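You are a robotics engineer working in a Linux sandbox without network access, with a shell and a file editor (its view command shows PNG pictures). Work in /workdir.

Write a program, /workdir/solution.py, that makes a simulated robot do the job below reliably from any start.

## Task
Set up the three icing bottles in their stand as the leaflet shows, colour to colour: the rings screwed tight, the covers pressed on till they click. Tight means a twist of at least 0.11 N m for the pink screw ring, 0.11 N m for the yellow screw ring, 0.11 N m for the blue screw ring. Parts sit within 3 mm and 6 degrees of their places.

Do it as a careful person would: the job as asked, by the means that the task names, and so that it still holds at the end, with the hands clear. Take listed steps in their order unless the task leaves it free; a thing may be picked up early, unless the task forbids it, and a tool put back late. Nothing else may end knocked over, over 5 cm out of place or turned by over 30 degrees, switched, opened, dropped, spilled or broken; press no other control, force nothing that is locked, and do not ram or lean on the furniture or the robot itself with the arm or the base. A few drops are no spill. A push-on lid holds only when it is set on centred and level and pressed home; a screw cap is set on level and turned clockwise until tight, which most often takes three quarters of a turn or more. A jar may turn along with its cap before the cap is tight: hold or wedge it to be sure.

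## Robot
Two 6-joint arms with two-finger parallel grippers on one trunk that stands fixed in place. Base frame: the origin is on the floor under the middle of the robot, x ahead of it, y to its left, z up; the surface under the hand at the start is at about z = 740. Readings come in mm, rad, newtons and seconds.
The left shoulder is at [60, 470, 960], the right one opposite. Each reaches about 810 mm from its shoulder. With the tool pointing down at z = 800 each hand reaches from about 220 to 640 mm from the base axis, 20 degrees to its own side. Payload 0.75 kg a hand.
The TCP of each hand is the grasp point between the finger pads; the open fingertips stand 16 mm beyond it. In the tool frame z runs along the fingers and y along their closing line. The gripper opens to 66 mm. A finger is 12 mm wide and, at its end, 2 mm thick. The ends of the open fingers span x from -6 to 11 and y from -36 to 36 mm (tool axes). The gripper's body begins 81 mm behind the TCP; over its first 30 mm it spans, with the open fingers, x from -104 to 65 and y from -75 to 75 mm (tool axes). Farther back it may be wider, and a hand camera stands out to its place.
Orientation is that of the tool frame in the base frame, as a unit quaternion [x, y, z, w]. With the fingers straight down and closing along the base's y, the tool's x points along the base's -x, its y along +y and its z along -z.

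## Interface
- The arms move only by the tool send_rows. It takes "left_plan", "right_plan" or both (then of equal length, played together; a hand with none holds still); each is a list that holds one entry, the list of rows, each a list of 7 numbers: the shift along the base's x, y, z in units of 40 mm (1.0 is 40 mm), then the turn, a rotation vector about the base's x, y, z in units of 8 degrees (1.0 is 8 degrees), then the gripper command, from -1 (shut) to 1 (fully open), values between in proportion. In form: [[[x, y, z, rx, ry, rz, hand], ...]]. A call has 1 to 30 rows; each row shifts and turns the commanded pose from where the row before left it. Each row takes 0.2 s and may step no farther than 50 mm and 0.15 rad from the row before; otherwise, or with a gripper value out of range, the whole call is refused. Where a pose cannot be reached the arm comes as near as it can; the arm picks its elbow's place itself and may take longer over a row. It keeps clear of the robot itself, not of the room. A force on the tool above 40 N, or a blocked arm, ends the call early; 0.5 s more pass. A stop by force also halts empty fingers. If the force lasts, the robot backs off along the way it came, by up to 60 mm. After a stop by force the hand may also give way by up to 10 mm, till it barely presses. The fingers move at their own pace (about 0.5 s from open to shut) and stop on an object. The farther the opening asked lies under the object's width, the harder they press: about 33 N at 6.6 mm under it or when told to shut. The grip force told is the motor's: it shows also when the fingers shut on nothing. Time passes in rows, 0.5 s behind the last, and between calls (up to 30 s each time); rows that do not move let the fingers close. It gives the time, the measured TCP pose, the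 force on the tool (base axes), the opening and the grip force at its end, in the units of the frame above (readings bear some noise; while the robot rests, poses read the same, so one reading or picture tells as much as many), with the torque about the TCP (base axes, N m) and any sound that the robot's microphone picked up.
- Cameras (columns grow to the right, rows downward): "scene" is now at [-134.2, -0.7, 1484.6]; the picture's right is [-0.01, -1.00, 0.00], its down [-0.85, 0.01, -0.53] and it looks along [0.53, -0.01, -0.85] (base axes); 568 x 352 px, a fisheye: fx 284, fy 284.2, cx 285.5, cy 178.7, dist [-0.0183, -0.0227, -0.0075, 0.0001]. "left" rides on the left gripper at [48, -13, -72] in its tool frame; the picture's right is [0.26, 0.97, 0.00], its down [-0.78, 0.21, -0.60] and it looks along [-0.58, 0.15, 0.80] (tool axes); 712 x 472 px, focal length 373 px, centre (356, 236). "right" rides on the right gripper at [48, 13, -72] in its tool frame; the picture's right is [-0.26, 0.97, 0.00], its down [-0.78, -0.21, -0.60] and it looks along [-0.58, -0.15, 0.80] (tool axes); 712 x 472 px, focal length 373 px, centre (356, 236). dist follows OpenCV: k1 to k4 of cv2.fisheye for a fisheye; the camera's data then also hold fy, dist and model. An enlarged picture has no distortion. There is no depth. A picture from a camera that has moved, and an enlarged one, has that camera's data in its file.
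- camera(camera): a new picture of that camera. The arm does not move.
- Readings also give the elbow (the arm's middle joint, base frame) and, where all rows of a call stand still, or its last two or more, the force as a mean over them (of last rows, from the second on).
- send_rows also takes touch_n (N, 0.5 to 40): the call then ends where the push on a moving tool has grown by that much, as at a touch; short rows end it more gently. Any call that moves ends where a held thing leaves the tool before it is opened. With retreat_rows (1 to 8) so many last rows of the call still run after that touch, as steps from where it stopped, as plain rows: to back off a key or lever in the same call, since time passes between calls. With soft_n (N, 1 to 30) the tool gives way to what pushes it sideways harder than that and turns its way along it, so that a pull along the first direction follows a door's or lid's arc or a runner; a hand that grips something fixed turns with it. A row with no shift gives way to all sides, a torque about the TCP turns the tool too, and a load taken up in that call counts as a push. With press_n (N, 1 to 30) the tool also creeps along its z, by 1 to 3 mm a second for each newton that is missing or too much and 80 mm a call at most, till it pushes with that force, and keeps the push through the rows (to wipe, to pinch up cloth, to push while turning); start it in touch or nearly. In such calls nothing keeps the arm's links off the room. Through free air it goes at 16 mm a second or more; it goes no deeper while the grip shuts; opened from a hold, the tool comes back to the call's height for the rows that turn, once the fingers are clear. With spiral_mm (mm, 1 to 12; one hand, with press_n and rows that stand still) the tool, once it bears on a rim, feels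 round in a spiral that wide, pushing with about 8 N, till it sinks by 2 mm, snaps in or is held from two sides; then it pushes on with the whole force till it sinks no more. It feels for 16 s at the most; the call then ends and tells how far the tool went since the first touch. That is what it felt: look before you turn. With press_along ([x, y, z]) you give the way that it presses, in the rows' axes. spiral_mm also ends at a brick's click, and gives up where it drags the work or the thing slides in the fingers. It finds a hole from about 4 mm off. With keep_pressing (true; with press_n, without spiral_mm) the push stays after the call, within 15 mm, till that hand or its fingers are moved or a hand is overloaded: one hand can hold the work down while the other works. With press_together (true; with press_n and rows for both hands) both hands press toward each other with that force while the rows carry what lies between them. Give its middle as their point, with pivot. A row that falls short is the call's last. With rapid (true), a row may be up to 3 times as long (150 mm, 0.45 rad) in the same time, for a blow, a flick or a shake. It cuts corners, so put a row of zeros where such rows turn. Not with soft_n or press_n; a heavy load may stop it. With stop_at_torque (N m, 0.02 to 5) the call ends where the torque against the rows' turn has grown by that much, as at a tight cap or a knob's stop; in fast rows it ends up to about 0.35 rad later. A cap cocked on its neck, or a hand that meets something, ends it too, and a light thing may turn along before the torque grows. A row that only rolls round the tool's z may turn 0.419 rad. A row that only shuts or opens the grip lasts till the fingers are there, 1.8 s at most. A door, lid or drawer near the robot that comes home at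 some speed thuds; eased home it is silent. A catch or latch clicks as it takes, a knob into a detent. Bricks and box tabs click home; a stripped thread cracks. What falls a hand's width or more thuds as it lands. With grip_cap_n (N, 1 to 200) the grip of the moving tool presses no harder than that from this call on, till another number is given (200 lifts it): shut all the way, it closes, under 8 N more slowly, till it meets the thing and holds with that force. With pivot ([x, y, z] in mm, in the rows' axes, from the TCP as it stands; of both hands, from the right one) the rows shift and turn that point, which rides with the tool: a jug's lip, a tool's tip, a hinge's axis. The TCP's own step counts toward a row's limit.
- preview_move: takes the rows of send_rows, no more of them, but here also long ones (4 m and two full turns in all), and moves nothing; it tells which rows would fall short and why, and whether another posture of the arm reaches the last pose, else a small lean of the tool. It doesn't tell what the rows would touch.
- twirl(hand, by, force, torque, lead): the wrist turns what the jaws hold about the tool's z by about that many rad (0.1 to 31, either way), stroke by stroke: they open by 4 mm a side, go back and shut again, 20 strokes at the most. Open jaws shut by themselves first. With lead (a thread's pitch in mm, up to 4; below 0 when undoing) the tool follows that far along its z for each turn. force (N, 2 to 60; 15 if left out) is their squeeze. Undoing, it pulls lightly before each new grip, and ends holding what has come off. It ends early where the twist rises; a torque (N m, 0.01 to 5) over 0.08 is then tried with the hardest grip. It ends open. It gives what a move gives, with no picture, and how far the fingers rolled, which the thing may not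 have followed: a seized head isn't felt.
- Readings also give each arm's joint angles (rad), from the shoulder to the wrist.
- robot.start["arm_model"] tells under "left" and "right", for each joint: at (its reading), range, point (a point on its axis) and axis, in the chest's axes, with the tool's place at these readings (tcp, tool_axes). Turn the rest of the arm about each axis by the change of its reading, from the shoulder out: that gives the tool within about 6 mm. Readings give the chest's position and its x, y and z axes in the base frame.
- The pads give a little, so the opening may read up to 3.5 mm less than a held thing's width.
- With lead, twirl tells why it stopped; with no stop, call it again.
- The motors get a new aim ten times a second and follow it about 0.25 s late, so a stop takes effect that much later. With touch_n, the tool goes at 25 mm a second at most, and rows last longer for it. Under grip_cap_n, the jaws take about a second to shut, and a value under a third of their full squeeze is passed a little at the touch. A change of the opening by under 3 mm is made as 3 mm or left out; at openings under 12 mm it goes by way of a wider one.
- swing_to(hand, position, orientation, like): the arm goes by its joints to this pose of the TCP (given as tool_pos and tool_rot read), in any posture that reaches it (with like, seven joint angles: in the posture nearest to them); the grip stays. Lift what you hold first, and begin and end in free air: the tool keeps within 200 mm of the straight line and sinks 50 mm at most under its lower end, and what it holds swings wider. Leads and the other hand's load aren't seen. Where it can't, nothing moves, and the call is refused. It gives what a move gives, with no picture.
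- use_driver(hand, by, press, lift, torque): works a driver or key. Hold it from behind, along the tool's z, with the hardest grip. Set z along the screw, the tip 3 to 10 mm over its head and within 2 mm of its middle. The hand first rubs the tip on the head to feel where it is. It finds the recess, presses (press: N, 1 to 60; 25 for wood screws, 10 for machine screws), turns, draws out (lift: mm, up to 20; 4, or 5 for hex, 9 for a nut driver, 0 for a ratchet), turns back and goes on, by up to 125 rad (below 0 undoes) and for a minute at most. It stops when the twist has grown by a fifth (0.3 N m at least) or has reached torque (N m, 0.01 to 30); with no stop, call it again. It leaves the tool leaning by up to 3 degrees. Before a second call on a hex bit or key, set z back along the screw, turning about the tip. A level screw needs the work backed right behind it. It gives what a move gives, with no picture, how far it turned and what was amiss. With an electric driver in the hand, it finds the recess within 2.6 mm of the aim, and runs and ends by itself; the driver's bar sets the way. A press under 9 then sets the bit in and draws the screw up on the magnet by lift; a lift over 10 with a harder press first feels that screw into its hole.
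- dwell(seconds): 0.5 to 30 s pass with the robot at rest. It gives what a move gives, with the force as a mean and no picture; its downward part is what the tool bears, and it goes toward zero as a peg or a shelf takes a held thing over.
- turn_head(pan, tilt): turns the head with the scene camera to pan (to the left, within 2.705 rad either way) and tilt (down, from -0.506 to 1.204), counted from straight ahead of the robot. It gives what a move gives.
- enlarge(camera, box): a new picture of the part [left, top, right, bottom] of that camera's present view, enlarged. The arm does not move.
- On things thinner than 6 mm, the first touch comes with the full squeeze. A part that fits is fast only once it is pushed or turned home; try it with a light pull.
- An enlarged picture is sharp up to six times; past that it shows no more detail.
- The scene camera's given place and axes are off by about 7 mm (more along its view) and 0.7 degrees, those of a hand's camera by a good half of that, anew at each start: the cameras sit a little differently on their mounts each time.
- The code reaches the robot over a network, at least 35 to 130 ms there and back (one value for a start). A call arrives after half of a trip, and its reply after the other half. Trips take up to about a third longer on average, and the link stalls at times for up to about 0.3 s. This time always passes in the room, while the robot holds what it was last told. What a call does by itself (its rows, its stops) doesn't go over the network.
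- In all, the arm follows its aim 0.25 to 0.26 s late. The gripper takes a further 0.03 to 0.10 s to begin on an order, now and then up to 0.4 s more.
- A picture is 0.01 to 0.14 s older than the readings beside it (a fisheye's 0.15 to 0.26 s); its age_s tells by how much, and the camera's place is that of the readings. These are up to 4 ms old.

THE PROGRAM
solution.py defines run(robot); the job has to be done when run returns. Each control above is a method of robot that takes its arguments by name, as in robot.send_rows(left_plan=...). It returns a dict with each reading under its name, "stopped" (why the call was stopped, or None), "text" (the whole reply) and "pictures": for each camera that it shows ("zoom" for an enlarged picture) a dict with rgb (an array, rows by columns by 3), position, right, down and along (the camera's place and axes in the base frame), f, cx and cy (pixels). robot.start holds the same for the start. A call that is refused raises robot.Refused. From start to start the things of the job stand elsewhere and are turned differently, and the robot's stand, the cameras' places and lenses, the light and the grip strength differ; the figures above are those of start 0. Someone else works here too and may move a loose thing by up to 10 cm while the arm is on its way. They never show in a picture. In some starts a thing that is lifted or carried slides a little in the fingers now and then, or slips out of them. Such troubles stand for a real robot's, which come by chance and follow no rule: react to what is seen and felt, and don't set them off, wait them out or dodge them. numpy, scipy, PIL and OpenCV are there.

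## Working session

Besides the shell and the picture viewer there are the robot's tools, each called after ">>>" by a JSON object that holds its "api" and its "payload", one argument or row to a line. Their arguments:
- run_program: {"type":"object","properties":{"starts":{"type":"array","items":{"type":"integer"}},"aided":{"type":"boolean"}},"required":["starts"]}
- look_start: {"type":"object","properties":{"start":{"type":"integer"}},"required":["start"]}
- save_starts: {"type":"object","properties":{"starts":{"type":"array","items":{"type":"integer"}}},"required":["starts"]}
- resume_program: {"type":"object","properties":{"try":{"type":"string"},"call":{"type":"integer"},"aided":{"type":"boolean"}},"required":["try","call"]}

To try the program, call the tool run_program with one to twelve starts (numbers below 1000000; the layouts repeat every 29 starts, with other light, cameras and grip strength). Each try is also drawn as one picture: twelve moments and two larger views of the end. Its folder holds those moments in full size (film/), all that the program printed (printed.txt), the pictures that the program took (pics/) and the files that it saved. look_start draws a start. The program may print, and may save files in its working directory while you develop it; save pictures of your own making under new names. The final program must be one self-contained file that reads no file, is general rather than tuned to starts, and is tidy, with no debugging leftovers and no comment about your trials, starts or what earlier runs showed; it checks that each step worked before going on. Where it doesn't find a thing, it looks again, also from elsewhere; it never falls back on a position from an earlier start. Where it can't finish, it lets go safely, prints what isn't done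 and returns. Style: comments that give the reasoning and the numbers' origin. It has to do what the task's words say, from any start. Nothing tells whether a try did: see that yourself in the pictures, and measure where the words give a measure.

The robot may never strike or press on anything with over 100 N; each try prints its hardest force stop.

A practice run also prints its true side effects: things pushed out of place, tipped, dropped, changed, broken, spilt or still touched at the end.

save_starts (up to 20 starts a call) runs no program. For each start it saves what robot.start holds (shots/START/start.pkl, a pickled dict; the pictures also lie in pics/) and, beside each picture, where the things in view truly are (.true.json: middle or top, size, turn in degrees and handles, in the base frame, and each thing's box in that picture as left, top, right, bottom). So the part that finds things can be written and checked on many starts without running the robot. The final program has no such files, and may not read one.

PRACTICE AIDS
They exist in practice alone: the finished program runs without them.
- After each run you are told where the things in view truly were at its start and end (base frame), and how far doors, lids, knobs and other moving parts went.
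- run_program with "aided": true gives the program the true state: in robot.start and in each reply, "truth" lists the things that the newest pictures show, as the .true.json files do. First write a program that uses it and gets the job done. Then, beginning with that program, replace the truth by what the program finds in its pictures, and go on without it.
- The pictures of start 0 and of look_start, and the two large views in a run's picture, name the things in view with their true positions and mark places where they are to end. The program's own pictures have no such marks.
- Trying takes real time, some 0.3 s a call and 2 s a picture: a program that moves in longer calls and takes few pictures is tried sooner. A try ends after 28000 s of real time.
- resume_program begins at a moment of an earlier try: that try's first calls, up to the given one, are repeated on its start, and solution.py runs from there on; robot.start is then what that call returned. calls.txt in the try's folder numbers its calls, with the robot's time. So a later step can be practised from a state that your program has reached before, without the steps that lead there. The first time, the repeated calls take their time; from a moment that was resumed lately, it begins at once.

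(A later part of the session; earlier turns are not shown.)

>>> {"api": "run_program", "payload": {
  "starts": [100,101,102,103,104,105,106,107,108,109,110,111],
  "aided": false
}}

```text
start 100: the program ran to its end; ended at 1523 s after 936 calls; force stops 0; side effects: none; picture: runs/035_start100/film.png
truly, at the start (base frame, mm): bottle stand middle [529.0, 116.0, 760.0], turned -77.0 degrees; pink icing bottle middle [624.0, 417.0, 795.0], turned -86.0 degrees; silver nozzle middle [473.0, -243.0, 771.0], turned -90.0 degrees; yellow icing bottle middle [629.0, 347.0, 795.0], turned -86.0 degrees; gold nozzle middle [473.0, -103.0, 771.0], turned -90.0 degrees; blue icing bottle middle [620.0, 487.0, 795.0], turned -86.0 degrees; black nozzle middle [473.0, -173.0, 771.0], turned -90.0 degrees; pink screw ring middle [548.0, -103.0, 767.0], turned 90.0 degrees; pink nozzle cover middle [623.0, -173.0, 772.0], turned 90.0 degrees; yellow screw ring middle [548.0, -173.0, 767.0], turned 90.0 degrees; yellow nozzle cover middle [623.0, -243.0, 772.0], turned 90.0 degrees; blue screw ring middle [548.0, -243.0, 767.0], turned 90.0 degrees; blue nozzle cover middle [623.0, -103.0, 772.0], turned 90.0 degrees; nozzle board middle [548.0, -173.0, 747.0], turned -90.0 degrees; teal t-shirt middle [629.0, -505.0, 775.0], its own corners (two of the hem, then the upper outer ends) [[710.0, -510.0, 742.0], [634.0, -528.0, 741.0], [613.0, -407.0, 741.0], [690.0, -578.0, 743.0]], the middle of its top edge [537.0, -453.0, 742.0], 17% lying open
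truly, at the end (base frame, mm): bottle stand middle [532.0, 108.0, 760.0], turned -78.0 degrees; pink icing bottle middle [515.0, 185.0, 795.0], turned -78.0 degrees; yellow icing bottle middle [532.0, 107.0, 795.0], turned -168.0 degrees; blue icing bottle middle [548.0, 29.0, 795.0], turned -168.0 degrees; pink screw ring middle [515.0, 185.0, 838.0], turned 118.0 degrees; pink nozzle cover middle [515.0, 185.0, 862.0], turned 129.0 degrees; yellow screw ring middle [532.0, 107.0, 838.0], turned 108.0 degrees; yellow nozzle cover middle [532.0, 107.0, 862.0], turned 128.0 degrees; blue screw ring middle [548.0, 29.0, 838.0], turned 116.0 degrees; blue nozzle cover middle [548.0, 29.0, 862.0], turned 79.0 degrees; bottle board middle [570.0, 414.0, 747.0], turned -86.0 degrees; red tea towel middle [567.0, 646.0, 763.0], its own corners [[450.0, 716.0, 775.0], [475.0, 564.0, 793.0], [669.0, 574.0, 779.0], [686.0, 711.0, 756.0]], 21% lying open; blue washing tub middle [568.0, 642.0, 772.0], turned -90.0 degrees; teal t-shirt middle [629.0, -505.0, 775.0], its own corners (two of the hem, then the upper outer ends) [[710.0, -510.0, 742.0], [634.0, -528.0, 741.0], [613.0, -407.0, 741.0], [690.0, -578.0, 743.0]], the middle of its top edge [537.0, -453.0, 742.0], 17% lying open
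T: 552 the yellow ring is not where it was
All three bottles are set up.
936

start 101: the program ran to its end; ended at 1562 s after 974 calls; force stops 0; side effects: none; picture: runs/035_start101/film.png
truly, at the start (base frame, mm): bottle stand middle [539.0, 88.0, 760.0], turned -96.0 degrees; pink icing bottle middle [632.0, 419.0, 795.0], turned -85.0 degrees; silver nozzle middle [473.0, -243.0, 771.0], turned -90.0 degrees; yellow icing bottle middle [638.0, 350.0, 795.0], turned -85.0 degrees; gold nozzle middle [473.0, -103.0, 771.0], turned -90.0 degrees; blue icing bottle middle [626.0, 489.0, 795.0], turned -85.0 degrees; black nozzle middle [473.0, -173.0, 771.0], turned -90.0 degrees; pink screw ring middle [548.0, -103.0, 767.0], turned 90.0 degrees; pink nozzle cover middle [623.0, -173.0, 772.0], turned 90.0 degrees; yellow screw ring middle [548.0, -173.0, 767.0], turned 90.0 degrees; yellow nozzle cover middle [623.0, -243.0, 772.0], turned 90.0 degrees; blue screw ring middle [548.0, -243.0, 767.0], turned 90.0 degrees; blue nozzle cover middle [623.0, -103.0, 772.0], turned 90.0 degrees; nozzle board middle [548.0, -173.0, 747.0], turned -90.0 degrees
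truly, at the end (base frame, mm): bottle stand middle [540.0, 81.0, 760.0], turned -96.0 degrees; pink icing bottle middle [548.0, 160.0, 795.0], turned -96.0 degrees; yellow icing bottle middle [540.0, 81.0, 795.0], turned -96.0 degrees; blue icing bottle middle [531.0, 2.0, 795.0], turned 173.0 degrees; pink screw ring middle [548.0, 160.0, 838.0], turned 100.0 degrees; pink nozzle cover middle [548.0, 160.0, 862.0], turned 111.0 degrees; yellow screw ring middle [540.0, 81.0, 838.0], turned 99.0 degrees; yellow nozzle cover middle [540.0, 81.0, 862.0], turned 110.0 degrees; blue screw ring middle [531.0, 2.0, 838.0], turned 97.0 degrees; blue nozzle cover middle [531.0, 2.0, 862.0], turned 59.0 degrees; bottle board middle [577.0, 415.0, 747.0], turned -85.0 degrees; red tea towel middle [567.0, 646.0, 763.0], its own corners [[450.0, 716.0, 775.0], [475.0, 564.0, 793.0], [669.0, 574.0, 779.0], [686.0, 711.0, 756.0]], 21% lying open; blue washing tub middle [568.0, 642.0, 772.0], turned -90.0 degrees; teal t-shirt middle [629.0, -505.0, 775.0], its own corners (two of the hem, then the upper outer ends) [[710.0, -510.0, 742.0], [634.0, -528.0, 741.0], [613.0, -407.0, 741.0], [690.0, -578.0, 743.0]], the middle of its top edge [537.0, -453.0, 742.0], 17% lying open
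T: 929 the yellow bottle is not where it was
All three bottles are set up.
974

start 102: the program ran to its end; ended at 1483 s after 896 calls; force stops 0; side effects: none; picture: runs/035_start102/film.png
truly, at the start (base frame, mm): bottle stand middle [519.0, 93.0, 760.0], turned -109.0 degrees; pink icing bottle middle [646.0, 422.0, 795.0], turned -84.0 degrees; silver nozzle middle [473.0, -243.0, 771.0], turned -90.0 degrees; yellow icing bottle middle [654.0, 352.0, 795.0], turned -84.0 degrees; gold nozzle middle [473.0, -103.0, 771.0], turned -90.0 degrees; blue icing bottle middle [639.0, 492.0, 795.0], turned -84.0 degrees; black nozzle middle [473.0, -173.0, 771.0], turned -90.0 degrees; pink screw ring middle [548.0, -103.0, 767.0], turned 90.0 degrees; pink nozzle cover middle [623.0, -173.0, 772.0], turned 90.0 degrees; yellow screw ring middle [548.0, -173.0, 767.0], turned 90.0 degrees; yellow nozzle cover middle [623.0, -243.0, 772.0], turned 90.0 degrees; blue screw ring middle [548.0, -243.0, 767.0], turned 90.0 degrees; blue nozzle cover middle [623.0, -103.0, 772.0], turned 90.0 degrees; nozzle board middle [548.0, -173.0, 747.0], turned -90.0 degrees
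truly, at the end (base frame, mm): bottle stand middle [519.0, 86.0, 760.0], turned -108.0 degrees; pink icing bottle middle [543.0, 161.0, 795.0], turned -108.0 degrees; yellow icing bottle middle [519.0, 86.0, 795.0], turned -108.0 degrees; blue icing bottle middle [494.0, 10.0, 795.0], turned 162.0 degrees; pink screw ring middle [543.0, 161.0, 838.0], turned 89.0 degrees; pink nozzle cover middle [543.0, 161.0, 862.0], turned 116.0 degrees; yellow screw ring middle [519.0, 86.0, 838.0], turned 78.0 degrees; yellow nozzle cover middle [519.0, 86.0, 862.0], turned 100.0 degrees; blue screw ring middle [494.0, 10.0, 838.0], turned 86.0 degrees; blue nozzle cover middle [494.0, 10.0, 862.0], turned 74.0 degrees; red tea towel middle [567.0, 646.0, 763.0], its own corners [[450.0, 716.0, 775.0], [475.0, 564.0, 793.0], [669.0, 574.0, 779.0], [686.0, 711.0, 756.0]], 21% lying open; blue washing tub middle [568.0, 642.0, 772.0], turned -90.0 degrees; bottle board middle [592.0, 416.0, 747.0], turned -84.0 degrees; teal t-shirt middle [629.0, -505.0, 775.0], its own corners (two of the hem, then the upper outer ends) [[710.0, -509.0, 742.0], [634.0, -528.0, 741.0], [613.0, -406.0, 741.0], [690.0, -578.0, 743.0]], the middle of its top edge [537.0, -452.0, 742.0], 17% lying open
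T: 777 the blue cover is not where it was
All three bottles are set up.
896

start 103: the program ran to its end; ended at 1592 s after 965 calls; force stops 0; side effects: none; picture: runs/035_start103/film.png
truly, at the start (base frame, mm): bottle stand middle [527.0, 130.0, 760.0], turned -86.0 degrees; pink icing bottle middle [633.0, 420.0, 795.0], turned -83.0 degrees; silver nozzle middle [473.0, -243.0, 771.0], turned -90.0 degrees; yellow icing bottle middle [641.0, 350.0, 795.0], turned -83.0 degrees; gold nozzle middle [473.0, -103.0, 771.0], turned -90.0 degrees; blue icing bottle middle [624.0, 489.0, 795.0], turned -83.0 degrees; white coupler middle [527.0, 336.0, 759.0], turned -83.0 degrees; black nozzle middle [473.0, -173.0, 771.0], turned -90.0 degrees; pink screw ring middle [548.0, -103.0, 767.0], turned 90.0 degrees; pink nozzle cover middle [623.0, -173.0, 772.0], turned 90.0 degrees; yellow screw ring middle [548.0, -173.0, 767.0], turned 90.0 degrees; yellow nozzle cover middle [623.0, -243.0, 772.0], turned 90.0 degrees; blue screw ring middle [548.0, -243.0, 767.0], turned 90.0 degrees; blue nozzle cover middle [623.0, -103.0, 772.0], turned 90.0 degrees; nozzle board middle [548.0, -173.0, 747.0], turned -90.0 degrees
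truly, at the end (base frame, mm): bottle stand middle [532.0, 122.0, 760.0], turned -86.0 degrees; pink icing bottle middle [525.0, 201.0, 795.0], turned -86.0 degrees; yellow icing bottle middle [532.0, 121.0, 795.0], turned -86.0 degrees; blue icing bottle middle [537.0, 42.0, 795.0], turned -176.0 degrees; pink screw ring middle [525.0, 201.0, 838.0], turned 112.0 degrees; pink nozzle cover middle [525.0, 201.0, 862.0], turned 122.0 degrees; yellow screw ring middle [532.0, 121.0, 838.0], turned 111.0 degrees; yellow nozzle cover middle [532.0, 121.0, 862.0], turned 122.0 degrees; blue screw ring middle [537.0, 42.0, 838.0], turned 124.0 degrees; blue nozzle cover middle [537.0, 42.0, 862.0], turned 70.0 degrees; red tea towel middle [567.0, 646.0, 763.0], its own corners [[450.0, 716.0, 775.0], [475.0, 564.0, 793.0], [669.0, 574.0, 779.0], [686.0, 711.0, 756.0]], 21% lying open; bottle board middle [578.0, 413.0, 747.0], turned -83.0 degrees; blue washing tub middle [568.0, 642.0, 772.0], turned -90.0 degrees; teal t-shirt middle [629.0, -505.0, 775.0], its own corners (two of the hem, then the upper outer ends) [[710.0, -510.0, 742.0], [634.0, -528.0, 741.0], [613.0, -407.0, 741.0], [690.0, -578.0, 743.0]], the middle of its top edge [537.0, -453.0, 742.0], 17% lying open
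All three bottles are set up.
965

start 104: the program ran to its end; ended at 1402 s after 838 calls; force stops 0; side effects: none; picture: runs/035_start104/film.png
truly, at the start (base frame, mm): bottle stand middle [536.0, 107.0, 760.0], turned -87.0 degrees; pink icing bottle middle [606.0, 401.0, 795.0], turned -98.0 degrees; white coupler middle [501.0, 486.0, 759.0], turned -98.0 degrees; silver nozzle middle [473.0, -243.0, 771.0], turned -90.0 degrees; yellow icing bottle middle [596.0, 332.0, 795.0], turned -98.0 degrees; white coupler middle [492.0, 416.0, 759.0], turned -98.0 degrees; gold nozzle middle [473.0, -103.0, 771.0], turned -90.0 degrees; blue icing bottle middle [615.0, 470.0, 795.0], turned -98.0 degrees; white coupler middle [482.0, 347.0, 759.0], turned -98.0 degrees; black nozzle middle [473.0, -173.0, 771.0], turned -90.0 degrees; pink screw ring middle [548.0, -103.0, 767.0], turned 90.0 degrees; pink nozzle cover middle [623.0, -173.0, 772.0], turned 90.0 degrees; yellow screw ring middle [548.0, -173.0, 767.0], turned 90.0 degrees; yellow nozzle cover middle [623.0, -243.0, 772.0], turned 90.0 degrees; blue screw ring middle [548.0, -243.0, 767.0], turned 90.0 degrees; blue nozzle cover middle [623.0, -103.0, 772.0], turned 90.0 degrees
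truly, at the end (base frame, mm): bottle stand middle [538.0, 97.0, 760.0], turned -87.0 degrees; pink icing bottle middle [533.0, 177.0, 795.0], turned -87.0 degrees; yellow icing bottle middle [538.0, 97.0, 795.0], turned -87.0 degrees; blue icing bottle middle [542.0, 18.0, 795.0], turned -177.0 degrees; pink screw ring middle [533.0, 177.0, 838.0], turned 98.0 degrees; pink nozzle cover middle [533.0, 177.0, 862.0], turned 135.0 degrees; yellow screw ring middle [538.0, 97.0, 838.0], turned 109.0 degrees; yellow nozzle cover middle [538.0, 97.0, 862.0], turned 122.0 degrees; blue screw ring middle [542.0, 18.0, 838.0], turned 108.0 degrees; blue nozzle cover middle [542.0, 18.0, 862.0], turned 70.0 degrees; bottle board middle [552.0, 408.0, 747.0], turned -98.0 degrees; red tea towel middle [567.0, 646.0, 763.0], its own corners [[450.0, 716.0, 775.0], [475.0, 564.0, 793.0], [669.0, 574.0, 779.0], [686.0, 711.0, 756.0]], 21% lying open; blue washing tub middle [568.0, 642.0, 772.0], turned -90.0 degrees; teal t-shirt middle [629.0, -505.0, 775.0], its own corners (two of the hem, then the upper outer ends) [[710.0, -509.0, 742.0], [634.0, -528.0, 741.0], [613.0, -406.0, 741.0], [690.0, -578.0, 743.0]], the middle of its top edge [537.0, -452.0, 742.0], 17% lying open
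All three bottles are set up.
838

start 105: the program ran to its end; ended at 1550 s after 940 calls; force stops 0; side effects: none; picture: runs/035_start105/film.png
truly, at the start (base frame, mm): bottle stand middle [541.0, 130.0, 760.0], turned -91.0 degrees; pink icing bottle middle [636.0, 422.0, 795.0], turned -89.0 degrees; silver nozzle middle [473.0, -243.0, 771.0], turned -90.0 degrees; yellow icing bottle middle [637.0, 352.0, 795.0], turned -89.0 degrees; gold nozzle middle [473.0, -103.0, 771.0], turned -90.0 degrees; blue icing bottle middle [635.0, 492.0, 795.0], turned -89.0 degrees; black nozzle middle [473.0, -173.0, 771.0], turned -90.0 degrees; pink screw ring middle [548.0, -103.0, 767.0], turned 90.0 degrees; pink nozzle cover middle [623.0, -173.0, 772.0], turned 90.0 degrees; yellow screw ring middle [548.0, -173.0, 767.0], turned 90.0 degrees; yellow nozzle cover middle [623.0, -243.0, 772.0], turned 90.0 degrees; blue screw ring middle [548.0, -243.0, 767.0], turned 90.0 degrees; blue nozzle cover middle [623.0, -103.0, 772.0], turned 90.0 degrees; nozzle board middle [548.0, -173.0, 747.0], turned -90.0 degrees; teal t-shirt middle [629.0, -505.0, 775.0], its own corners (two of the hem, then the upper outer ends) [[710.0, -510.0, 742.0], [634.0, -528.0, 741.0], [613.0, -407.0, 741.0], [690.0, -578.0, 743.0]], the middle of its top edge [537.0, -453.0, 742.0], 17% lying open; icing leaflet middle [793.0, -158.0, 873.0], turned -87.0 degrees
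truly, at the end (base frame, mm): bottle stand middle [541.0, 123.0, 760.0], turned -91.0 degrees; pink icing bottle middle [542.0, 202.0, 795.0], turned -91.0 degrees; yellow icing bottle middle [541.0, 123.0, 795.0], turned -91.0 degrees; blue icing bottle middle [539.0, 43.0, 795.0], turned 179.0 degrees; pink screw ring middle [542.0, 202.0, 838.0], turned 107.0 degrees; pink nozzle cover middle [542.0, 202.0, 862.0], turned 117.0 degrees; yellow screw ring middle [541.0, 123.0, 838.0], turned 91.0 degrees; yellow nozzle cover middle [541.0, 123.0, 862.0], turned 117.0 degrees; blue screw ring middle [539.0, 43.0, 838.0], turned 104.0 degrees; blue nozzle cover middle [539.0, 43.0, 862.0], turned 66.0 degrees; red tea towel middle [567.0, 646.0, 763.0], its own corners [[450.0, 716.0, 775.0], [475.0, 564.0, 793.0], [669.0, 574.0, 779.0], [686.0, 711.0, 756.0]], 21% lying open; bottle board middle [581.0, 422.0, 747.0], turned -89.0 degrees; blue washing tub middle [568.0, 642.0, 772.0], turned -90.0 degrees; teal t-shirt middle [629.0, -505.0, 775.0], its own corners (two of the hem, then the upper outer ends) [[710.0, -510.0, 742.0], [634.0, -528.0, 741.0], [613.0, -407.0, 741.0], [690.0, -578.0, 743.0]], the middle of its top edge [537.0, -453.0, 742.0], 17% lying open
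All three bottles are set up.
940

start 106: the program ran to its end; ended at 1505 s after 906 calls; force stops 0; side effects: none; picture: runs/035_start106/film.png
truly, at the start (base frame, mm): bottle stand middle [544.0, 136.0, 760.0], turned -101.0 degrees; pink icing bottle middle [625.0, 418.0, 795.0], turned -94.0 degrees; silver nozzle middle [473.0, -243.0, 771.0], turned -90.0 degrees; yellow icing bottle middle [621.0, 348.0, 795.0], turned -94.0 degrees; gold nozzle middle [473.0, -103.0, 771.0], turned -90.0 degrees; blue icing bottle middle [630.0, 488.0, 795.0], turned -94.0 degrees; black nozzle middle [473.0, -173.0, 771.0], turned -90.0 degrees; pink screw ring middle [548.0, -103.0, 767.0], turned 90.0 degrees; pink nozzle cover middle [623.0, -173.0, 772.0], turned 90.0 degrees; yellow screw ring middle [548.0, -173.0, 767.0], turned 90.0 degrees; yellow nozzle cover middle [623.0, -243.0, 772.0], turned 90.0 degrees; blue screw ring middle [548.0, -243.0, 767.0], turned 90.0 degrees; blue nozzle cover middle [623.0, -103.0, 772.0], turned 90.0 degrees; nozzle board middle [548.0, -173.0, 747.0], turned -90.0 degrees
truly, at the end (base frame, mm): bottle stand middle [545.0, 128.0, 760.0], turned -102.0 degrees; pink icing bottle middle [561.0, 206.0, 795.0], turned -102.0 degrees; yellow icing bottle middle [544.0, 128.0, 795.0], turned -103.0 degrees; blue icing bottle middle [528.0, 50.0, 795.0], turned 168.0 degrees; pink screw ring middle [561.0, 206.0, 838.0], turned 96.0 degrees; pink nozzle cover middle [561.0, 206.0, 862.0], turned 106.0 degrees; yellow screw ring middle [544.0, 128.0, 838.0], turned 95.0 degrees; yellow nozzle cover middle [544.0, 128.0, 862.0], turned 103.0 degrees; blue screw ring middle [528.0, 50.0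, 838.0], turned 93.0 degrees; blue nozzle cover middle [528.0, 50.0, 862.0], turned 55.0 degrees; bottle board middle [571.0, 422.0, 747.0], turned -94.0 degrees; red tea towel middle [567.0, 646.0, 763.0], its own corners [[450.0, 716.0, 775.0], [475.0, 564.0, 793.0], [669.0, 574.0, 779.0], [686.0, 711.0, 756.0]], 21% lying open; blue washing tub middle [568.0, 642.0, 772.0], turned -90.0 degrees; teal t-shirt middle [629.0, -505.0, 775.0], its own corners (two of the hem, then the upper outer ends) [[710.0, -510.0, 742.0], [634.0, -528.0, 741.0], [613.0, -407.0, 741.0], [690.0, -578.0, 743.0]], the middle of its top edge [537.0, -453.0, 742.0], 17% lying open
All three bottles are set up.
906

start 107: the program ran to its end; ended at 1507 s after 918 calls; force stops 0; side effects: none; picture: runs/035_start107/film.png
truly, at the start (base frame, mm): bottle stand middle [531.0, 157.0, 760.0], turned -100.0 degrees; pink icing bottle middle [621.0, 421.0, 795.0], turned -90.0 degrees; white coupler middle [506.0, 491.0, 759.0], turned -90.0 degrees; silver nozzle middle [473.0, -243.0, 771.0], turned -90.0 degrees; yellow icing bottle middle [621.0, 351.0, 795.0], turned -90.0 degrees; gold nozzle middle [473.0, -103.0, 771.0], turned -90.0 degrees; blue icing bottle middle [621.0, 491.0, 795.0], turned -90.0 degrees; black nozzle middle [473.0, -173.0, 771.0], turned -90.0 degrees; pink screw ring middle [548.0, -103.0, 767.0], turned 90.0 degrees; pink nozzle cover middle [623.0, -173.0, 772.0], turned 90.0 degrees; yellow screw ring middle [548.0, -173.0, 767.0], turned 90.0 degrees; yellow nozzle cover middle [623.0, -243.0, 772.0], turned 90.0 degrees; blue screw ring middle [548.0, -243.0, 767.0], turned 90.0 degrees; blue nozzle cover middle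 [623.0, -103.0, 772.0], turned 90.0 degrees; nozzle board middle [548.0, -173.0, 747.0], turned -90.0 degrees
truly, at the end (base frame, mm): bottle stand middle [537.0, 154.0, 760.0], turned -100.0 degrees; pink icing bottle middle [550.0, 232.0, 795.0], turned -100.0 degrees; yellow icing bottle middle [537.0, 154.0, 795.0], turned -100.0 degrees; blue icing bottle middle [522.0, 75.0, 795.0], turned 170.0 degrees; pink screw ring middle [550.0, 232.0, 838.0], turned 97.0 degrees; pink nozzle cover middle [550.0, 232.0, 862.0], turned 108.0 degrees; yellow screw ring middle [537.0, 154.0, 838.0], turned 96.0 degrees; yellow nozzle cover middle [537.0, 154.0, 862.0], turned 119.0 degrees; blue screw ring middle [522.0, 75.0, 838.0], turned 95.0 degrees; blue nozzle cover middle [522.0, 75.0, 862.0], turned 55.0 degrees; bottle board middle [567.0, 421.0, 747.0], turned -90.0 degrees; red tea towel middle [567.0, 646.0, 763.0], its own corners [[450.0, 716.0, 775.0], [475.0, 564.0, 793.0], [669.0, 574.0, 779.0], [686.0, 711.0, 756.0]], 21% lying open; blue washing tub middle [568.0, 642.0, 772.0], turned -90.0 degrees; teal t-shirt middle [629.0, -505.0, 775.0], its own corners (two of the hem, then the upper outer ends) [[710.0, -509.0, 742.0], [634.0, -528.0, 741.0], [613.0, -406.0, 741.0], [690.0, -578.0, 743.0]], the middle of its top edge [537.0, -452.0, 742.0], 17% lying open
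All three bottles are set up.
918

start 108: the program ran to its end; ended at 1673 s after 1068 calls; force stops 0; side effects: none; picture: runs/035_start108/film.png
truly, at the start (base frame, mm): bottle stand middle [505.0, 128.0, 760.0], turned -74.0 degrees; pink icing bottle middle [622.0, 420.0, 795.0], turned -83.0 degrees; silver nozzle middle [473.0, -243.0, 771.0], turned -90.0 degrees; yellow icing bottle middle [629.0, 351.0, 795.0], turned -83.0 degrees; gold nozzle middle [473.0, -103.0, 771.0], turned -90.0 degrees; blue icing bottle middle [614.0, 490.0, 795.0], turned -83.0 degrees; white coupler middle [515.0, 338.0, 759.0], turned -83.0 degrees; black nozzle middle [473.0, -173.0, 771.0], turned -90.0 degrees; pink screw ring middle [548.0, -103.0, 767.0], turned 90.0 degrees; pink nozzle cover middle [623.0, -173.0, 772.0], turned 90.0 degrees; yellow screw ring middle [548.0, -173.0, 767.0], turned 90.0 degrees; yellow nozzle cover middle [623.0, -243.0, 772.0], turned 90.0 degrees; blue screw ring middle [548.0, -243.0, 767.0], turned 90.0 degrees; blue nozzle cover middle [623.0, -103.0, 772.0], turned 90.0 degrees; nozzle board middle [548.0, -173.0, 747.0], turned -90.0 degrees; teal t-shirt middle [629.0, -505.0, 775.0], its own corners (two of the hem, then the upper outer ends) [[710.0, -510.0, 742.0], [634.0, -528.0, 741.0], [613.0, -407.0, 741.0], [690.0, -578.0, 743.0]], the middle of its top edge [537.0, -453.0, 742.0], 17% lying open
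truly, at the end (base frame, mm): bottle stand middle [508.0, 123.0, 760.0], turned -75.0 degrees; pink icing bottle middle [487.0, 200.0, 795.0], turned -75.0 degrees; yellow icing bottle middle [508.0, 123.0, 795.0], turned -165.0 degrees; blue icing bottle middle [528.0, 46.0, 795.0], turned -165.0 degrees; pink screw ring middle [487.0, 200.0, 838.0], turned 115.0 degrees; pink nozzle cover middle [487.0, 200.0, 862.0], turned 131.0 degrees; yellow screw ring middle [508.0, 123.0, 838.0], turned 120.0 degrees; yellow nozzle cover middle [508.0, 123.0, 862.0], turned 137.0 degrees; blue screw ring middle [528.0, 46.0, 838.0], turned 119.0 degrees; blue nozzle cover middle [528.0, 46.0, 862.0], turned 80.0 degrees; bottle board middle [568.0, 414.0, 747.0], turned -83.0 degrees; red tea towel middle [567.0, 646.0, 763.0], its own corners [[450.0, 716.0, 775.0], [475.0, 564.0, 793.0], [669.0, 574.0, 779.0], [686.0, 711.0, 756.0]], 21% lying open; blue washing tub middle [568.0, 642.0, 772.0], turned -90.0 degrees; teal t-shirt middle [629.0, -505.0, 775.0], its own corners (two of the hem, then the upper outer ends) [[710.0, -510.0, 742.0], [634.0, -528.0, 741.0], [613.0, -407.0, 741.0], [690.0, -578.0, 743.0]], the middle of its top edge [537.0, -453.0, 742.0], 17% lying open
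T: 187 the left arm was stopped on its way
missing 201 ['pink bottle']
T: 506 the pink ring is not where it was
All three bottles are set up.
1068

start 109: the program ran to its end; ended at 1496 s after 912 calls; force stops 0; side effects: none; picture: runs/035_start109/film.png
truly, at the start (base frame, mm): bottle stand middle [528.0, 137.0, 760.0], turned -76.0 degrees; pink icing bottle middle [633.0, 404.0, 795.0], turned -96.0 degrees; silver nozzle middle [473.0, -243.0, 771.0], turned -90.0 degrees; yellow icing bottle middle [626.0, 335.0, 795.0], turned -96.0 degrees; gold nozzle middle [473.0, -103.0, 771.0], turned -90.0 degrees; blue icing bottle middle [640.0, 474.0, 795.0], turned -96.0 degrees; black nozzle middle [473.0, -173.0, 771.0], turned -90.0 degrees; pink screw ring middle [548.0, -103.0, 767.0], turned 90.0 degrees; pink nozzle cover middle [623.0, -173.0, 772.0], turned 90.0 degrees; yellow screw ring middle [548.0, -173.0, 767.0], turned 90.0 degrees; yellow nozzle cover middle [623.0, -243.0, 772.0], turned 90.0 degrees; blue screw ring middle [548.0, -243.0, 767.0], turned 90.0 degrees; blue nozzle cover middle [623.0, -103.0, 772.0], turned 90.0 degrees; nozzle board middle [548.0, -173.0, 747.0], turned -90.0 degrees; bottle board middle [579.0, 410.0, 747.0], turned -96.0 degrees; teal t-shirt middle [629.0, -505.0, 775.0], its own corners (two of the hem, then the upper outer ends) [[710.0, -510.0, 742.0], [634.0, -528.0, 741.0], [613.0, -407.0, 741.0], [690.0, -578.0, 743.0]], the middle of its top edge [537.0, -453.0, 742.0], 17% lying open
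truly, at the end (base frame, mm): bottle stand middle [530.0, 133.0, 760.0], turned -77.0 degrees; pink icing bottle middle [511.0, 210.0, 795.0], turned -77.0 degrees; yellow icing bottle middle [529.0, 133.0, 795.0], turned -167.0 degrees; blue icing bottle middle [547.0, 55.0, 795.0], turned -167.0 degrees; pink screw ring middle [511.0, 210.0, 838.0], turned 120.0 degrees; pink nozzle cover middle [511.0, 210.0, 862.0], turned 132.0 degrees; yellow screw ring middle [529.0, 133.0, 838.0], turned 120.0 degrees; yellow nozzle cover middle [529.0, 133.0, 862.0], turned 131.0 degrees; blue screw ring middle [547.0, 55.0, 838.0], turned 117.0 degrees; blue nozzle cover middle [547.0, 55.0, 862.0], turned 80.0 degrees; bottle board middle [579.0, 410.0, 747.0], turned -96.0 degrees; red tea towel middle [567.0, 646.0, 763.0], its own corners [[450.0, 716.0, 775.0], [475.0, 564.0, 793.0], [669.0, 574.0, 779.0], [686.0, 711.0, 756.0]], 21% lying open; blue washing tub middle [568.0, 642.0, 772.0], turned -90.0 degrees; teal t-shirt middle [629.0, -505.0, 775.0], its own corners (two of the hem, then the upper outer ends) [[710.0, -510.0, 742.0], [634.0, -528.0, 741.0], [613.0, -407.0, 741.0], [690.0, -578.0, 743.0]], the middle of its top edge [537.0, -453.0, 742.0], 17% lying open
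All three bottles are set up.
912

start 110: the program ran to its end; ended at 1463 s after 877 calls; force stops 0; side effects: none; picture: runs/035_start110/film.png
truly, at the start (base frame, mm): bottle stand middle [522.0, 107.0, 760.0], turned -97.0 degrees; pink icing bottle middle [612.0, 396.0, 795.0], turned -100.0 degrees; silver nozzle middle [473.0, -243.0, 771.0], turned -90.0 degrees; yellow icing bottle middle [600.0, 327.0, 795.0], turned -100.0 degrees; gold nozzle middle [473.0, -103.0, 771.0], turned -90.0 degrees; blue icing bottle middle [625.0, 465.0, 795.0], turned -100.0 degrees; black nozzle middle [473.0, -173.0, 771.0], turned -90.0 degrees; pink screw ring middle [548.0, -103.0, 767.0], turned 90.0 degrees; pink nozzle cover middle [623.0, -173.0, 772.0], turned 90.0 degrees; yellow screw ring middle [548.0, -173.0, 767.0], turned 90.0 degrees; yellow nozzle cover middle [623.0, -243.0, 772.0], turned 90.0 degrees; blue screw ring middle [548.0, -243.0, 767.0], turned 90.0 degrees; blue nozzle cover middle [623.0, -103.0, 772.0], turned 90.0 degrees; nozzle board middle [548.0, -173.0, 747.0], turned -90.0 degrees; teal t-shirt middle [629.0, -505.0, 775.0], its own corners (two of the hem, then the upper outer ends) [[710.0, -510.0, 742.0], [634.0, -528.0, 741.0], [613.0, -407.0, 741.0], [690.0, -578.0, 743.0]], the middle of its top edge [537.0, -453.0, 742.0], 17% lying open
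truly, at the end (base frame, mm): bottle stand middle [522.0, 102.0, 760.0], turned -97.0 degrees; pink icing bottle middle [531.0, 181.0, 795.0], turned -97.0 degrees; yellow icing bottle middle [522.0, 102.0, 795.0], turned -97.0 degrees; blue icing bottle middle [512.0, 22.0, 795.0], turned 172.0 degrees; pink screw ring middle [531.0, 181.0, 838.0], turned 100.0 degrees; pink nozzle cover middle [531.0, 181.0, 862.0], turned 110.0 degrees; yellow screw ring middle [522.0, 102.0, 838.0], turned 99.0 degrees; yellow nozzle cover middle [522.0, 102.0, 862.0], turned 110.0 degrees; blue screw ring middle [512.0, 22.0, 838.0], turned 97.0 degrees; blue nozzle cover middle [512.0, 22.0, 862.0], turned 47.0 degrees; bottle board middle [558.0, 406.0, 747.0], turned -100.0 degrees; red tea towel middle [567.0, 646.0, 763.0], its own corners [[450.0, 716.0, 775.0], [475.0, 564.0, 793.0], [669.0, 574.0, 779.0], [686.0, 711.0, 756.0]], 21% lying open; blue washing tub middle [568.0, 642.0, 772.0], turned -90.0 degrees; teal t-shirt middle [629.0, -505.0, 775.0], its own corners (two of the hem, then the upper outer ends) [[710.0, -510.0, 742.0], [634.0, -528.0, 741.0], [613.0, -407.0, 741.0], [690.0, -578.0, 743.0]], the middle of its top edge [537.0, -453.0, 742.0], 17% lying open
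All three bottles are set up.
877

start 111: the program ran to its end; ended at 1549 s after 937 calls; force stops 0; side effects: none; picture: runs/035_start111/film.png
truly, at the start (base frame, mm): bottle stand middle [506.0, 147.0, 760.0], turned -80.0 degrees; pink icing bottle middle [633.0, 423.0, 795.0], turned -94.0 degrees; silver nozzle middle [473.0, -243.0, 771.0], turned -90.0 degrees; yellow icing bottle middle [628.0, 353.0, 795.0], turned -94.0 degrees; gold nozzle middle [473.0, -103.0, 771.0], turned -90.0 degrees; blue icing bottle middle [637.0, 493.0, 795.0], turned -94.0 degrees; black nozzle middle [473.0, -173.0, 771.0], turned -90.0 degrees; pink screw ring middle [548.0, -103.0, 767.0], turned 90.0 degrees; pink nozzle cover middle [623.0, -173.0, 772.0], turned 90.0 degrees; yellow screw ring middle [548.0, -173.0, 767.0], turned 90.0 degrees; yellow nozzle cover middle [623.0, -243.0, 772.0], turned 90.0 degrees; blue screw ring middle [548.0, -243.0, 767.0], turned 90.0 degrees; blue nozzle cover middle [623.0, -103.0, 772.0], turned 90.0 degrees; nozzle board middle [548.0, -173.0, 747.0], turned -90.0 degrees
truly, at the end (base frame, mm): bottle stand middle [507.0, 140.0, 760.0], turned -81.0 degrees; pink icing bottle middle [494.0, 219.0, 795.0], turned -81.0 degrees; yellow icing bottle middle [508.0, 140.0, 795.0], turned -171.0 degrees; blue icing bottle middle [520.0, 61.0, 795.0], turned -171.0 degrees; pink screw ring middle [494.0, 219.0, 838.0], turned 116.0 degrees; pink nozzle cover middle [494.0, 219.0, 862.0], turned 115.0 degrees; yellow screw ring middle [508.0, 140.0, 838.0], turned 102.0 degrees; yellow nozzle cover middle [508.0, 140.0, 862.0], turned 127.0 degrees; blue screw ring middle [520.0, 61.0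, 838.0], turned 113.0 degrees; blue nozzle cover middle [520.0, 61.0, 862.0], turned 75.0 degrees; red tea towel middle [567.0, 646.0, 763.0], its own corners [[450.0, 716.0, 775.0], [475.0, 564.0, 793.0], [669.0, 574.0, 779.0], [686.0, 711.0, 756.0]], 21% lying open; bottle board middle [578.0, 425.0, 747.0], turned -93.0 degrees; blue washing tub middle [568.0, 642.0, 772.0], turned -90.0 degrees; teal t-shirt middle [629.0, -505.0, 775.0], its own corners (two of the hem, then the upper outer ends) [[710.0, -509.0, 742.0], [634.0, -528.0, 741.0], [613.0, -406.0, 741.0], [690.0, -578.0, 743.0]], the middle of its top edge [537.0, -452.0, 742.0], 17% lying open
T: 685 the right hand has come down on something
All three bottles are set up.
937
```

```bash
cd /workdir && cat tmp/s1.py | head -20; python3 tmp/s1.py 035 2>&1 | cut -c1-220; echo; grep -B16 -A22 "was stopped on its way" runs/035_start108/log.txt | grep -v " look " | cut -c1-170
```

```text
import pickle,glob,sys,re,collections,numpy as np
for d in sorted(glob.glob('runs/'+sys.argv[1]+'*')):
    s,c=pickle.load(open(d+'/calls.pkl','rb'))
    heard=collections.Counter(r.get('heard') for n,k,r in c if r.get('heard'))
    stops=collections.Counter(re.sub(r'[\d.]+','#',str(r.get('stopped')))[:28] for n,k,r in c if r.get('stopped'))
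    F=max(np.linalg.norm(r[h+'_force']) for n,k,r in c for h in('left','right') if h+'_force' in r)
    L=open(d+'/log.txt').read()
    tw=[]
    for part in L.split('STEP ')[1:]:
        if 'screwed' in part.split('\n')[0]:
            t=[float(x) for x in re.findall(r'twist (-?[\d.]+)',part)]; tw.append((max(t),sum(1 for x in re.findall(r'roll 4.20',part))))
    lined=collections.Counter(x.split()[-1] for x in re.findall(r'LINED (\w+ ?\w*) \(',L))
    print(d[9:],{k[:14]:v for k,v in heard.items()},'F%.0f'%F,tw,dict(lined))
print(stops,heard)
start100 {'snap': 3} F22 [(0.36, 5), (0.36, 5), (0.37, 5)] {'bottle': 3, 'coupler': 3, 'nozzle': 3, 'ring': 3, 'cover': 3}
start101 {'snap': 3} F19 [(0.47, 5), (0.36, 5), (0.35, 5)] {'bottle': 3, 'coupler': 3, 'nozzle': 3, 'ring': 3, 'cover': 7}
start102 {'snap': 3} F22 [(0.4, 5), (0.39, 5), (0.36, 5)] {'bottle': 3, 'coupler': 3, 'nozzle': 3, 'ring': 3, 'cover': 3}
start103 {'snap': 3} F22 [(0.32, 5), (0.34, 5), (0.48, 5)] {'bottle': 3, 'coupler': 3, 'nozzle': 3, 'ring': 3, 'cover': 5}
start104 {'snap': 3} F20 [(0.33, 5), (0.44, 5), (0.44, 5)] {'bottle': 3, 'coupler': 3, 'nozzle': 3, 'ring': 3, 'cover': 3}
start105 {'snap': 3} F21 [(0.41, 5), (0.51, 5), (0.39, 5)] {'bottle': 3, 'coupler': 3, 'nozzle': 3, 'ring': 3, 'cover': 5}
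start106 {'snap': 3} F20 [(0.33, 5), (0.36, 5), (0.42, 5)] {'bottle': 3, 'coupler': 3, 'nozzle': 3, 'ring': 3, 'cover': 4}
start107 {'snap': 3} F21 [(0.36, 5), (0.33, 5), (0.32, 5)] {'bottle': 3, 'coupler': 3, 'nozzle': 3, 'ring': 3, 'cover': 4}
start108 {'snap': 3} F20 [(0.55, 5), (0.43, 5), (0.38, 5)] {'bottle': 3, 'coupler': 3, 'nozzle': 3, 'ring': 3, 'cover': 7}
start109 {'snap': 3} F22 [(0.37, 5), (0.31, 5), (0.38, 5)] {'bottle': 3, 'coupler': 3, 'nozzle': 3, 'ring': 3, 'cover': 3}
start110 {'snap': 3} F21 [(0.49, 5), (0.37, 5), (0.43, 5)] {'bottle': 3, 'coupler': 3, 'nozzle': 3, 'ring': 3, 'cover': 3}
start111 {'snap': 3} F21 [(0.43, 5), (0.34, 5), (0.4, 5)] {'bottle': 3, 'coupler': 3, 'nozzle': 3, 'ring': 3, 'cover': 5}
Counter({'stopped in row # (right hand': 14, 'stopped in row # (left hand)': 6}) Counter({'snap': 3})

[174 259s]    sight gold nozzle  sup 0.99 len 91 miss [ 0.11  0.21 -0.25] [ 0.06 -0.1   3.42] -> [ 470.71 -104.87  753.91]
[174 259s]    sight black nozzle  sup 0.99 len 136 miss [ 0.29 -0.67 -0.44] [0.01 0.01 1.87] -> [ 470.74 -175.01  753.99]
[174 259s]    sight stand  sup 0.94 len 293 miss [-0.1   0.52  0.07] [0.08 0.06 0.08] -> [339.1  165.26 739.97]
[174 259s] INSPECT blue bottle sup 0.95 len 306 off [-0.31 -0.27  0.12] lean 0.0
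[174 259s] STEP pink bottle in its pocket
[174 259s] CHECKPOINT 174 pink bottle in its pocket
[175 264s]  move l 16 at [593.9 416.7 885.4] err [0.3 1.2 2.1] dq [ 0  0 -6 -6  8  1] sag [ 0  0  2  2 -2  1]  op 56.1 
[176 264s]    sight pink bottle  sup 0.92 len 387 miss [0.05 0.19 0.59] [ 0.19 -0.11 -0.1 ] -> [619.42 418.56 754.12]
[177 268s]  move l 12 at [621.4 418.7 833.2] err [-0.2 -0.  -1.1] dq [-2  3 -1  7  1 -2] sag [ 0 -1  2  1 -2  1]  op 56.1 
[183 276s]  home [-0.2 -0.1 16.9] -> [0.5 0.2 0.7] 6 calls
[184 276s]    sight pink bottle  sup 0.94 len 372 miss [0.06 0.03 0.03] [ 0.18 -0.16  0.15] -> [619.43 418.55 754.12]
[185 277s]  grip 0 -> 35.2 33.2 F [-4.1, -0.1, 3.7] at [621.82 419.23 816.22]  
[186 279s]  move l 5 at [622.6 419.8 827.7] err [ 0.8  0.6 -0.5] dq [ 0  1  0 -5 -4  0] sag [ 0 -1  2  1 -1  1]  op 35.2 
[187 281s] TROUBLE ('the left arm was stopped on its way',)
[189 283s]  grip 32.5 -> 32.7 0.1 F [2.1, -0.5, 0.0] at [621.71 419.44 850.56]  
[191 290s]  move l 27 at [321.  499.6 980.1] err [ 1.  -0.4  0.1] dq [ 1  2 -2  2 -1 -2] sag [ 0 -2  2  0  0  1]  op 32.7 
[201 290s]    sight pink cover  sup 0.98 len 211 miss [-0.68  0.02  0.41] [-0.1   0.04  0.65] -> [ 620.95 -175.1   754.  ]
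[201 290s]    sight yellow cover  sup 0.99 len 211 miss [ 0.04 -0.18 -0.38] [0.04 0.19 1.48] -> [ 621.06 -245.21  753.96]
[201 290s]    sight blue cover  sup 0.96 len 211 miss [-0.25 -0.04 -0.03] [-0.05  0.07 -4.12] -> [ 620.94 -104.98  753.94]
[201 290s]    sight pink ring  sup 0.96 len 236 miss [-0.9  -0.01  0.64] [-0.13 -0.03 -0.98] -> [ 545.85 -104.92  754.05]
[201 290s]    sight yellow ring  sup 0.89 len 235 miss [-0.7   0.01  0.55] [-0.08 -0.02 -3.57] -> [ 545.88 -175.06  754.05]
[201 290s]    sight blue ring  sup 0.90 len 233 miss [-0.27 -0.07  0.05] [ 0.   -0.1   0.86] -> [ 546.01 -245.21  754.01]
[201 290s]    sight coupler  sup 0.88 len 174 miss [-0.1   0.06  0.  ] [ 0.01 -0.05  1.28] -> [513.13 335.98 747.02]
[201 290s]    sight coupler  sup 0.91 len 170 miss [-0.01  0.03 -0.07] [-0.02  0.    0.58] -> [497.15 474.94 746.97]
[201 290s]    sight coupler  sup 0.88 len 174 miss [ 0.02  0.07 -0.01] [ 0.01 -0.01 -1.25] -> [505.09 405.46 747.  ]
[201 290s]    sight silver nozzle  sup 0.96 len 158 miss [ 0.76 -0.33 -0.62] [-0.03 -0.22 -5.95] -> [ 471.02 -245.24  754.08]
[201 290s]    sight gold nozzle  sup 0.91 len 133 miss [ 0.13 -0.07 -0.22] [  0.03  -0.04 -10.68] -> [ 470.68 -104.9   753.91]
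[201 290s]    sight black nozzle  sup 0.97 len 136 miss [ 0.39 -0.12 -0.42] [-0.   -0.17  4.61] -> [ 470.73 -175.03  753.99]
[201 290s]    sight stand  sup 0.91 len 1147 miss [ 2.44  1.29 -3.14] [0.37 0.1  0.24] -> [339.31 165.7  740.01]
[201 290s] SURVEY False missing ['pink bottle'] [(array([ 546., -176.]), 90), (array([565., 412.]), 7)]
[202 296s]  move l 11 at [490.8 441.6 935.7] err [-2.1 -0.7 -2.3] dq [ 3 -1  9 -2 -3  4] sag [-1 -1  1  0  1  0]  op 65.5 
[203 296s]    sight coupler  sup 0.88 len 145 miss [-0.54  0.47 -0.5 ] [0.13 0.12 0.12] -> [512.96 336.1  747.01]
[203 296s]    sight coupler  sup 0.91 len 186 miss [ 0.23 -0.12 -0.2 ] [-0.04  0.04  0.11] -> [496.94 475.03 746.96]
[203 296s]    sight coupler  sup 0.88 len 186 miss [ 0.1  -0.04 -0.37] [0.03 0.04 1.45] -> [504.9  405.56 746.99]
[204 301s]  move l 10 at [595.9 420.8 881.9] err [-0.2  1.5 -1.3] dq [-2  1  2 -3 -1  1] sag [ 0 -2  1  1  1  0]  op 55.7 
```

```bash
cd /workdir && grep -B18 -A4 "come down on" runs/035_start111/log.txt | cut -c1-170; echo; grep -B16 -A14 "TROUBLE" runs/035_start101/log.txt | grep -v " look " | cut -c1-170
```

```text
[679 1160s]    sight pink cover  sup 0.92 len 205 miss [-0.    0.1  -0.44] [0.04 0.01 0.19] -> [ 619.42 -180.27  754.02]
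[679 1160s]    sight blue cover  sup 0.95 len 205 miss [ 0.57  0.27 -0.2 ] [ 0.05 -0.04 -0.46] -> [ 620.22 -110.17  753.93]
[679 1160s]    sight blue bottle  sup 0.99 len 92 miss [-0.67 -0.53  1.26] [-0.03  0.1  -0.54] -> [79.76  0.01 14.37]
[679 1160s]    sight black nozzle  sup 0.90 len 69 miss [-1.42 -0.01 -0.12] [ 0.27  0.13 -0.01] -> [ 0.19  0.64 84.87]
[679 1160s]    sight stand  sup 0.89 len 563 miss [ 1.84  0.07 -2.16] [-0.08 -0.88 -0.04] -> [ 334.49 -164.65  739.77]
[679 1160s] look right [ 312.06 -261.87  909.84] off [-0.14  0.01  0.28 -1.72  1.79 -1.6 ] play [-0.25 -0.85 -0.69  1.06  1.87 -0.46] mount [-0.1   0.44 -0.13] [ 0.3  -0.
[679 1160s] INSPECT blue ring sup 0.93 len 187 off [-0.83 -0.55  1.38] lean 0.5
[679 1160s] STEP pink cover clicked on
[679 1160s] CHECKPOINT 679 pink cover clicked on
[680 1166s]  move r 19 at [ 593.2 -193.7  837.3] err [0.5 0.4 1.1] dq [ -1  -4   7   3 -13  -8] sag [ 1  1 -1  0  3  0]  op 50.0 
[681 1166s]    sight pink cover  NONE
[681 1166s]    sight yellow cover  sup 0.90 len 207 miss [-0.35 -0.23 -0.73] [-0.01  0.16 -1.09] -> [ 619.03 -250.24  753.86]
[681 1166s]    sight blue cover  sup 0.91 len 90 miss [ 0.06  0.05 -0.3 ] [0.06 0.17 0.65] -> [ 620.25 -110.09  753.92]
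[681 1166s]    sight pink cover  NONE
[681 1166s]    sight pink cover  NONE
[681 1166s]    sight pink cover  sup 0.86 len 182 miss [-25.23  16.06   0.53] [-0.21  0.1  -9.22] -> [ 594.45 -164.01  754.21]
[681 1166s] look right [ 593.58 -193.53  837.85] off [-0.14  0.    0.28 -1.71  1.78 -1.6 ] play [-0.05 -0.39 -0.5  -0.13 -0.85 -0.08] mount [-0.11  0.44 -0.13] [ 0.3  -0.
[682 1170s]  move r 10 at [ 595.8 -163.5  808.3] err [2.4 1.2 6.8] dq [  0 -11   2  -2  -8   6] sag [ 1  4 -1  0  5 -1]  op 50.0 
[685 1174s] TROUBLE ('the right hand has come down on something',)
[688 1182s]  move r 27 at [ 317.8 -500.6  979.4] err [-2.2 -0.6 -0.6] dq [-3 -2  4  0  4 -7] sag [ 2  4 -2  0  3  1]  op 50.0 
[698 1182s]    sight pink cover  NONE
[698 1182s]    sight yellow cover  sup 0.96 len 211 miss [ 0.42 -0.15 -0.62] [ 0.06  0.   -2.  ] -> [ 619.03 -250.23  753.85]
[698 1182s]    sight blue cover  sup 0.94 len 211 miss [ 0.21 -0.1  -0.39] [-0.03 -0.09 -2.58] -> [ 620.23 -110.1   753.92]

[915 1489s] SLID [333.41   4.02 739.84] -90.63971042749256 goal [330.   0. 740.]
[915 1489s] STEP stand slid back to its place
[915 1489s] CHECKPOINT 915 stand slid back to its place
[917 1497s]  move r 27 at [ 320.4 -499.8  979.9] err [ 0.4  0.2 -0.1] dq [-2  0  0  4 -2 -4] sag [ 1  0  2 -1  0  1]  op 48.2 
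[927 1497s]    sight stand  sup 0.83 len 1048 miss [-0.59  0.35 -0.06] [-0.16  0.96 -0.21] -> [332.9    4.32 739.82]
[927 1497s] SURVEY False missing [] [(array([ 540., -176.]), 0), (array([573., 413.]), 5)]
[927 1497s] ROUTE [array([332.9 ,  86.94]), array([534.47,  86.94])] 0.0
[928 1505s]  move l 25 at [304.3   5.4 926.2] err [0.5 0.7 0.6] dq [-2 -4  5  2 -5 -1] sag [ 1  1 -1 -1  0  1]  op 48.2 
[929 1505s]    sight pink cover  sup 0.86 len 151 miss [-0.13 -0.91  0.03] [-0.5   0.46 -2.07] -> [-0.42 -0.19 19.32]
[929 1505s]    sight yellow cover  sup 0.87 len 209 miss [0.13 0.5  0.21] [ 0.12  0.08 -0.12] -> [-0.26  0.16 18.95]
[929 1505s]    sight blue cover  sup 0.91 len 119 miss [ 0.32  0.15 -0.5 ] [ 0.36 -0.22  1.9 ] -> [ 0.07  0.44 19.41]
[929 1505s]    sight pink ring  sup 0.87 len 91 miss [ 0.35  0.38 -0.02] [ 0.07  0.07 -0.02] -> [ 0.02  0.08 70.64]
[929 1505s]    sight yellow ring  sup 0.98 len 91 miss [-0.33  0.24  0.61] [-0.14  0.02 -0.03] -> [ 0.17  0.1  70.52]
[929 1505s]    sight pink bottle  sup 0.97 len 93 miss [-0.15  0.14  0.49] [0.08 0.11 0.34] -> [-80.06  -0.12  15.11]
[929 1505s]    sight stand  sup 0.96 len 292 miss [ 0.22  0.8  -0.23] [-0.21 -0.21 -0.27] -> [332.97   4.27 739.78]
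[929 1505s] TROUBLE ('the yellow bottle is not where it was',)
[932 1513s]  move l 27 at [319.7 500.4 980.7] err [-0.3  0.4  0.7] dq [-2 -3  0  1  1 -3] sag [ 1  2 -1 -2  0  1]  op 48.2 
[942 1513s]    sight stand  sup 0.80 len 1054 miss [-0.03  0.05 -0.19] [-0.15  0.84 -0.09] -> [332.88   4.26 739.77]
[942 1513s] SURVEY False missing [] [(array([ 540., -176.]), 0), (array([573., 413.]), 5)]
[952 1513s]    sight stand  sup 0.84 len 1054 miss [ 0.2   0.04 -0.34] [-0.05  0.34 -0.07] -> [332.87   4.26 739.77]
[952 1513s] SURVEY False missing [] [(array([ 540., -176.]), 0), (array([573., 413.]), 5)]
[952 1513s] ROUTE [array([332.87,  86.94]), array([534.47,  86.94])] 0.0
[953 1523s]  move l 25 at [305.1   3.2 923.6] err [ 1.1 -1.6 -2.1] dq [-1  6 -3  1 -8 -2] sag [ 2  0  0 -2  2  2]  op 48.2 
[954 1523s]    sight pink cover  sup 0.86 len 151 miss [-0.58 -1.07  0.05] [-0.53  0.74 -0.9 ] -> [-0.45 -0.23 19.2 ]
[954 1523s]    sight yellow cover  sup 0.86 len 207 miss [0.24 0.48 0.09] [ 0.19 -0.03 -0.35] -> [-0.27  0.14 18.95]
[954 1523s]    sight blue cover  sup 0.88 len 122 miss [ 0.56  0.18 -0.63] [ 0.32 -0.18  0.84] -> [ 0.05  0.37 19.45]
[954 1523s]    sight pink ring  sup 0.85 len 91 miss [ 0.63  0.5  -0.31] [ 0.04 -0.04 -0.4 ] -> [ 0.02  0.07 70.59]
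[954 1523s]    sight yellow ring  sup 0.97 len 91 miss [-0.21  0.18  0.26] [-0.09 -0.16  0.74] -> [ 0.16  0.09 70.53]
[954 1523s]    sight pink bottle  sup 0.96 len 93 miss [-0.01 -0.01  0.4 ] [0.04 0.06 0.23] -> [-80.05  -0.12  15.11]
[954 1523s]    sight yellow bottle  sup 0.99 len 71 miss [-0.58  0.18  0.54] [-0.   -0.03 -0.49] -> [-0.8   0.15 14.13]
```

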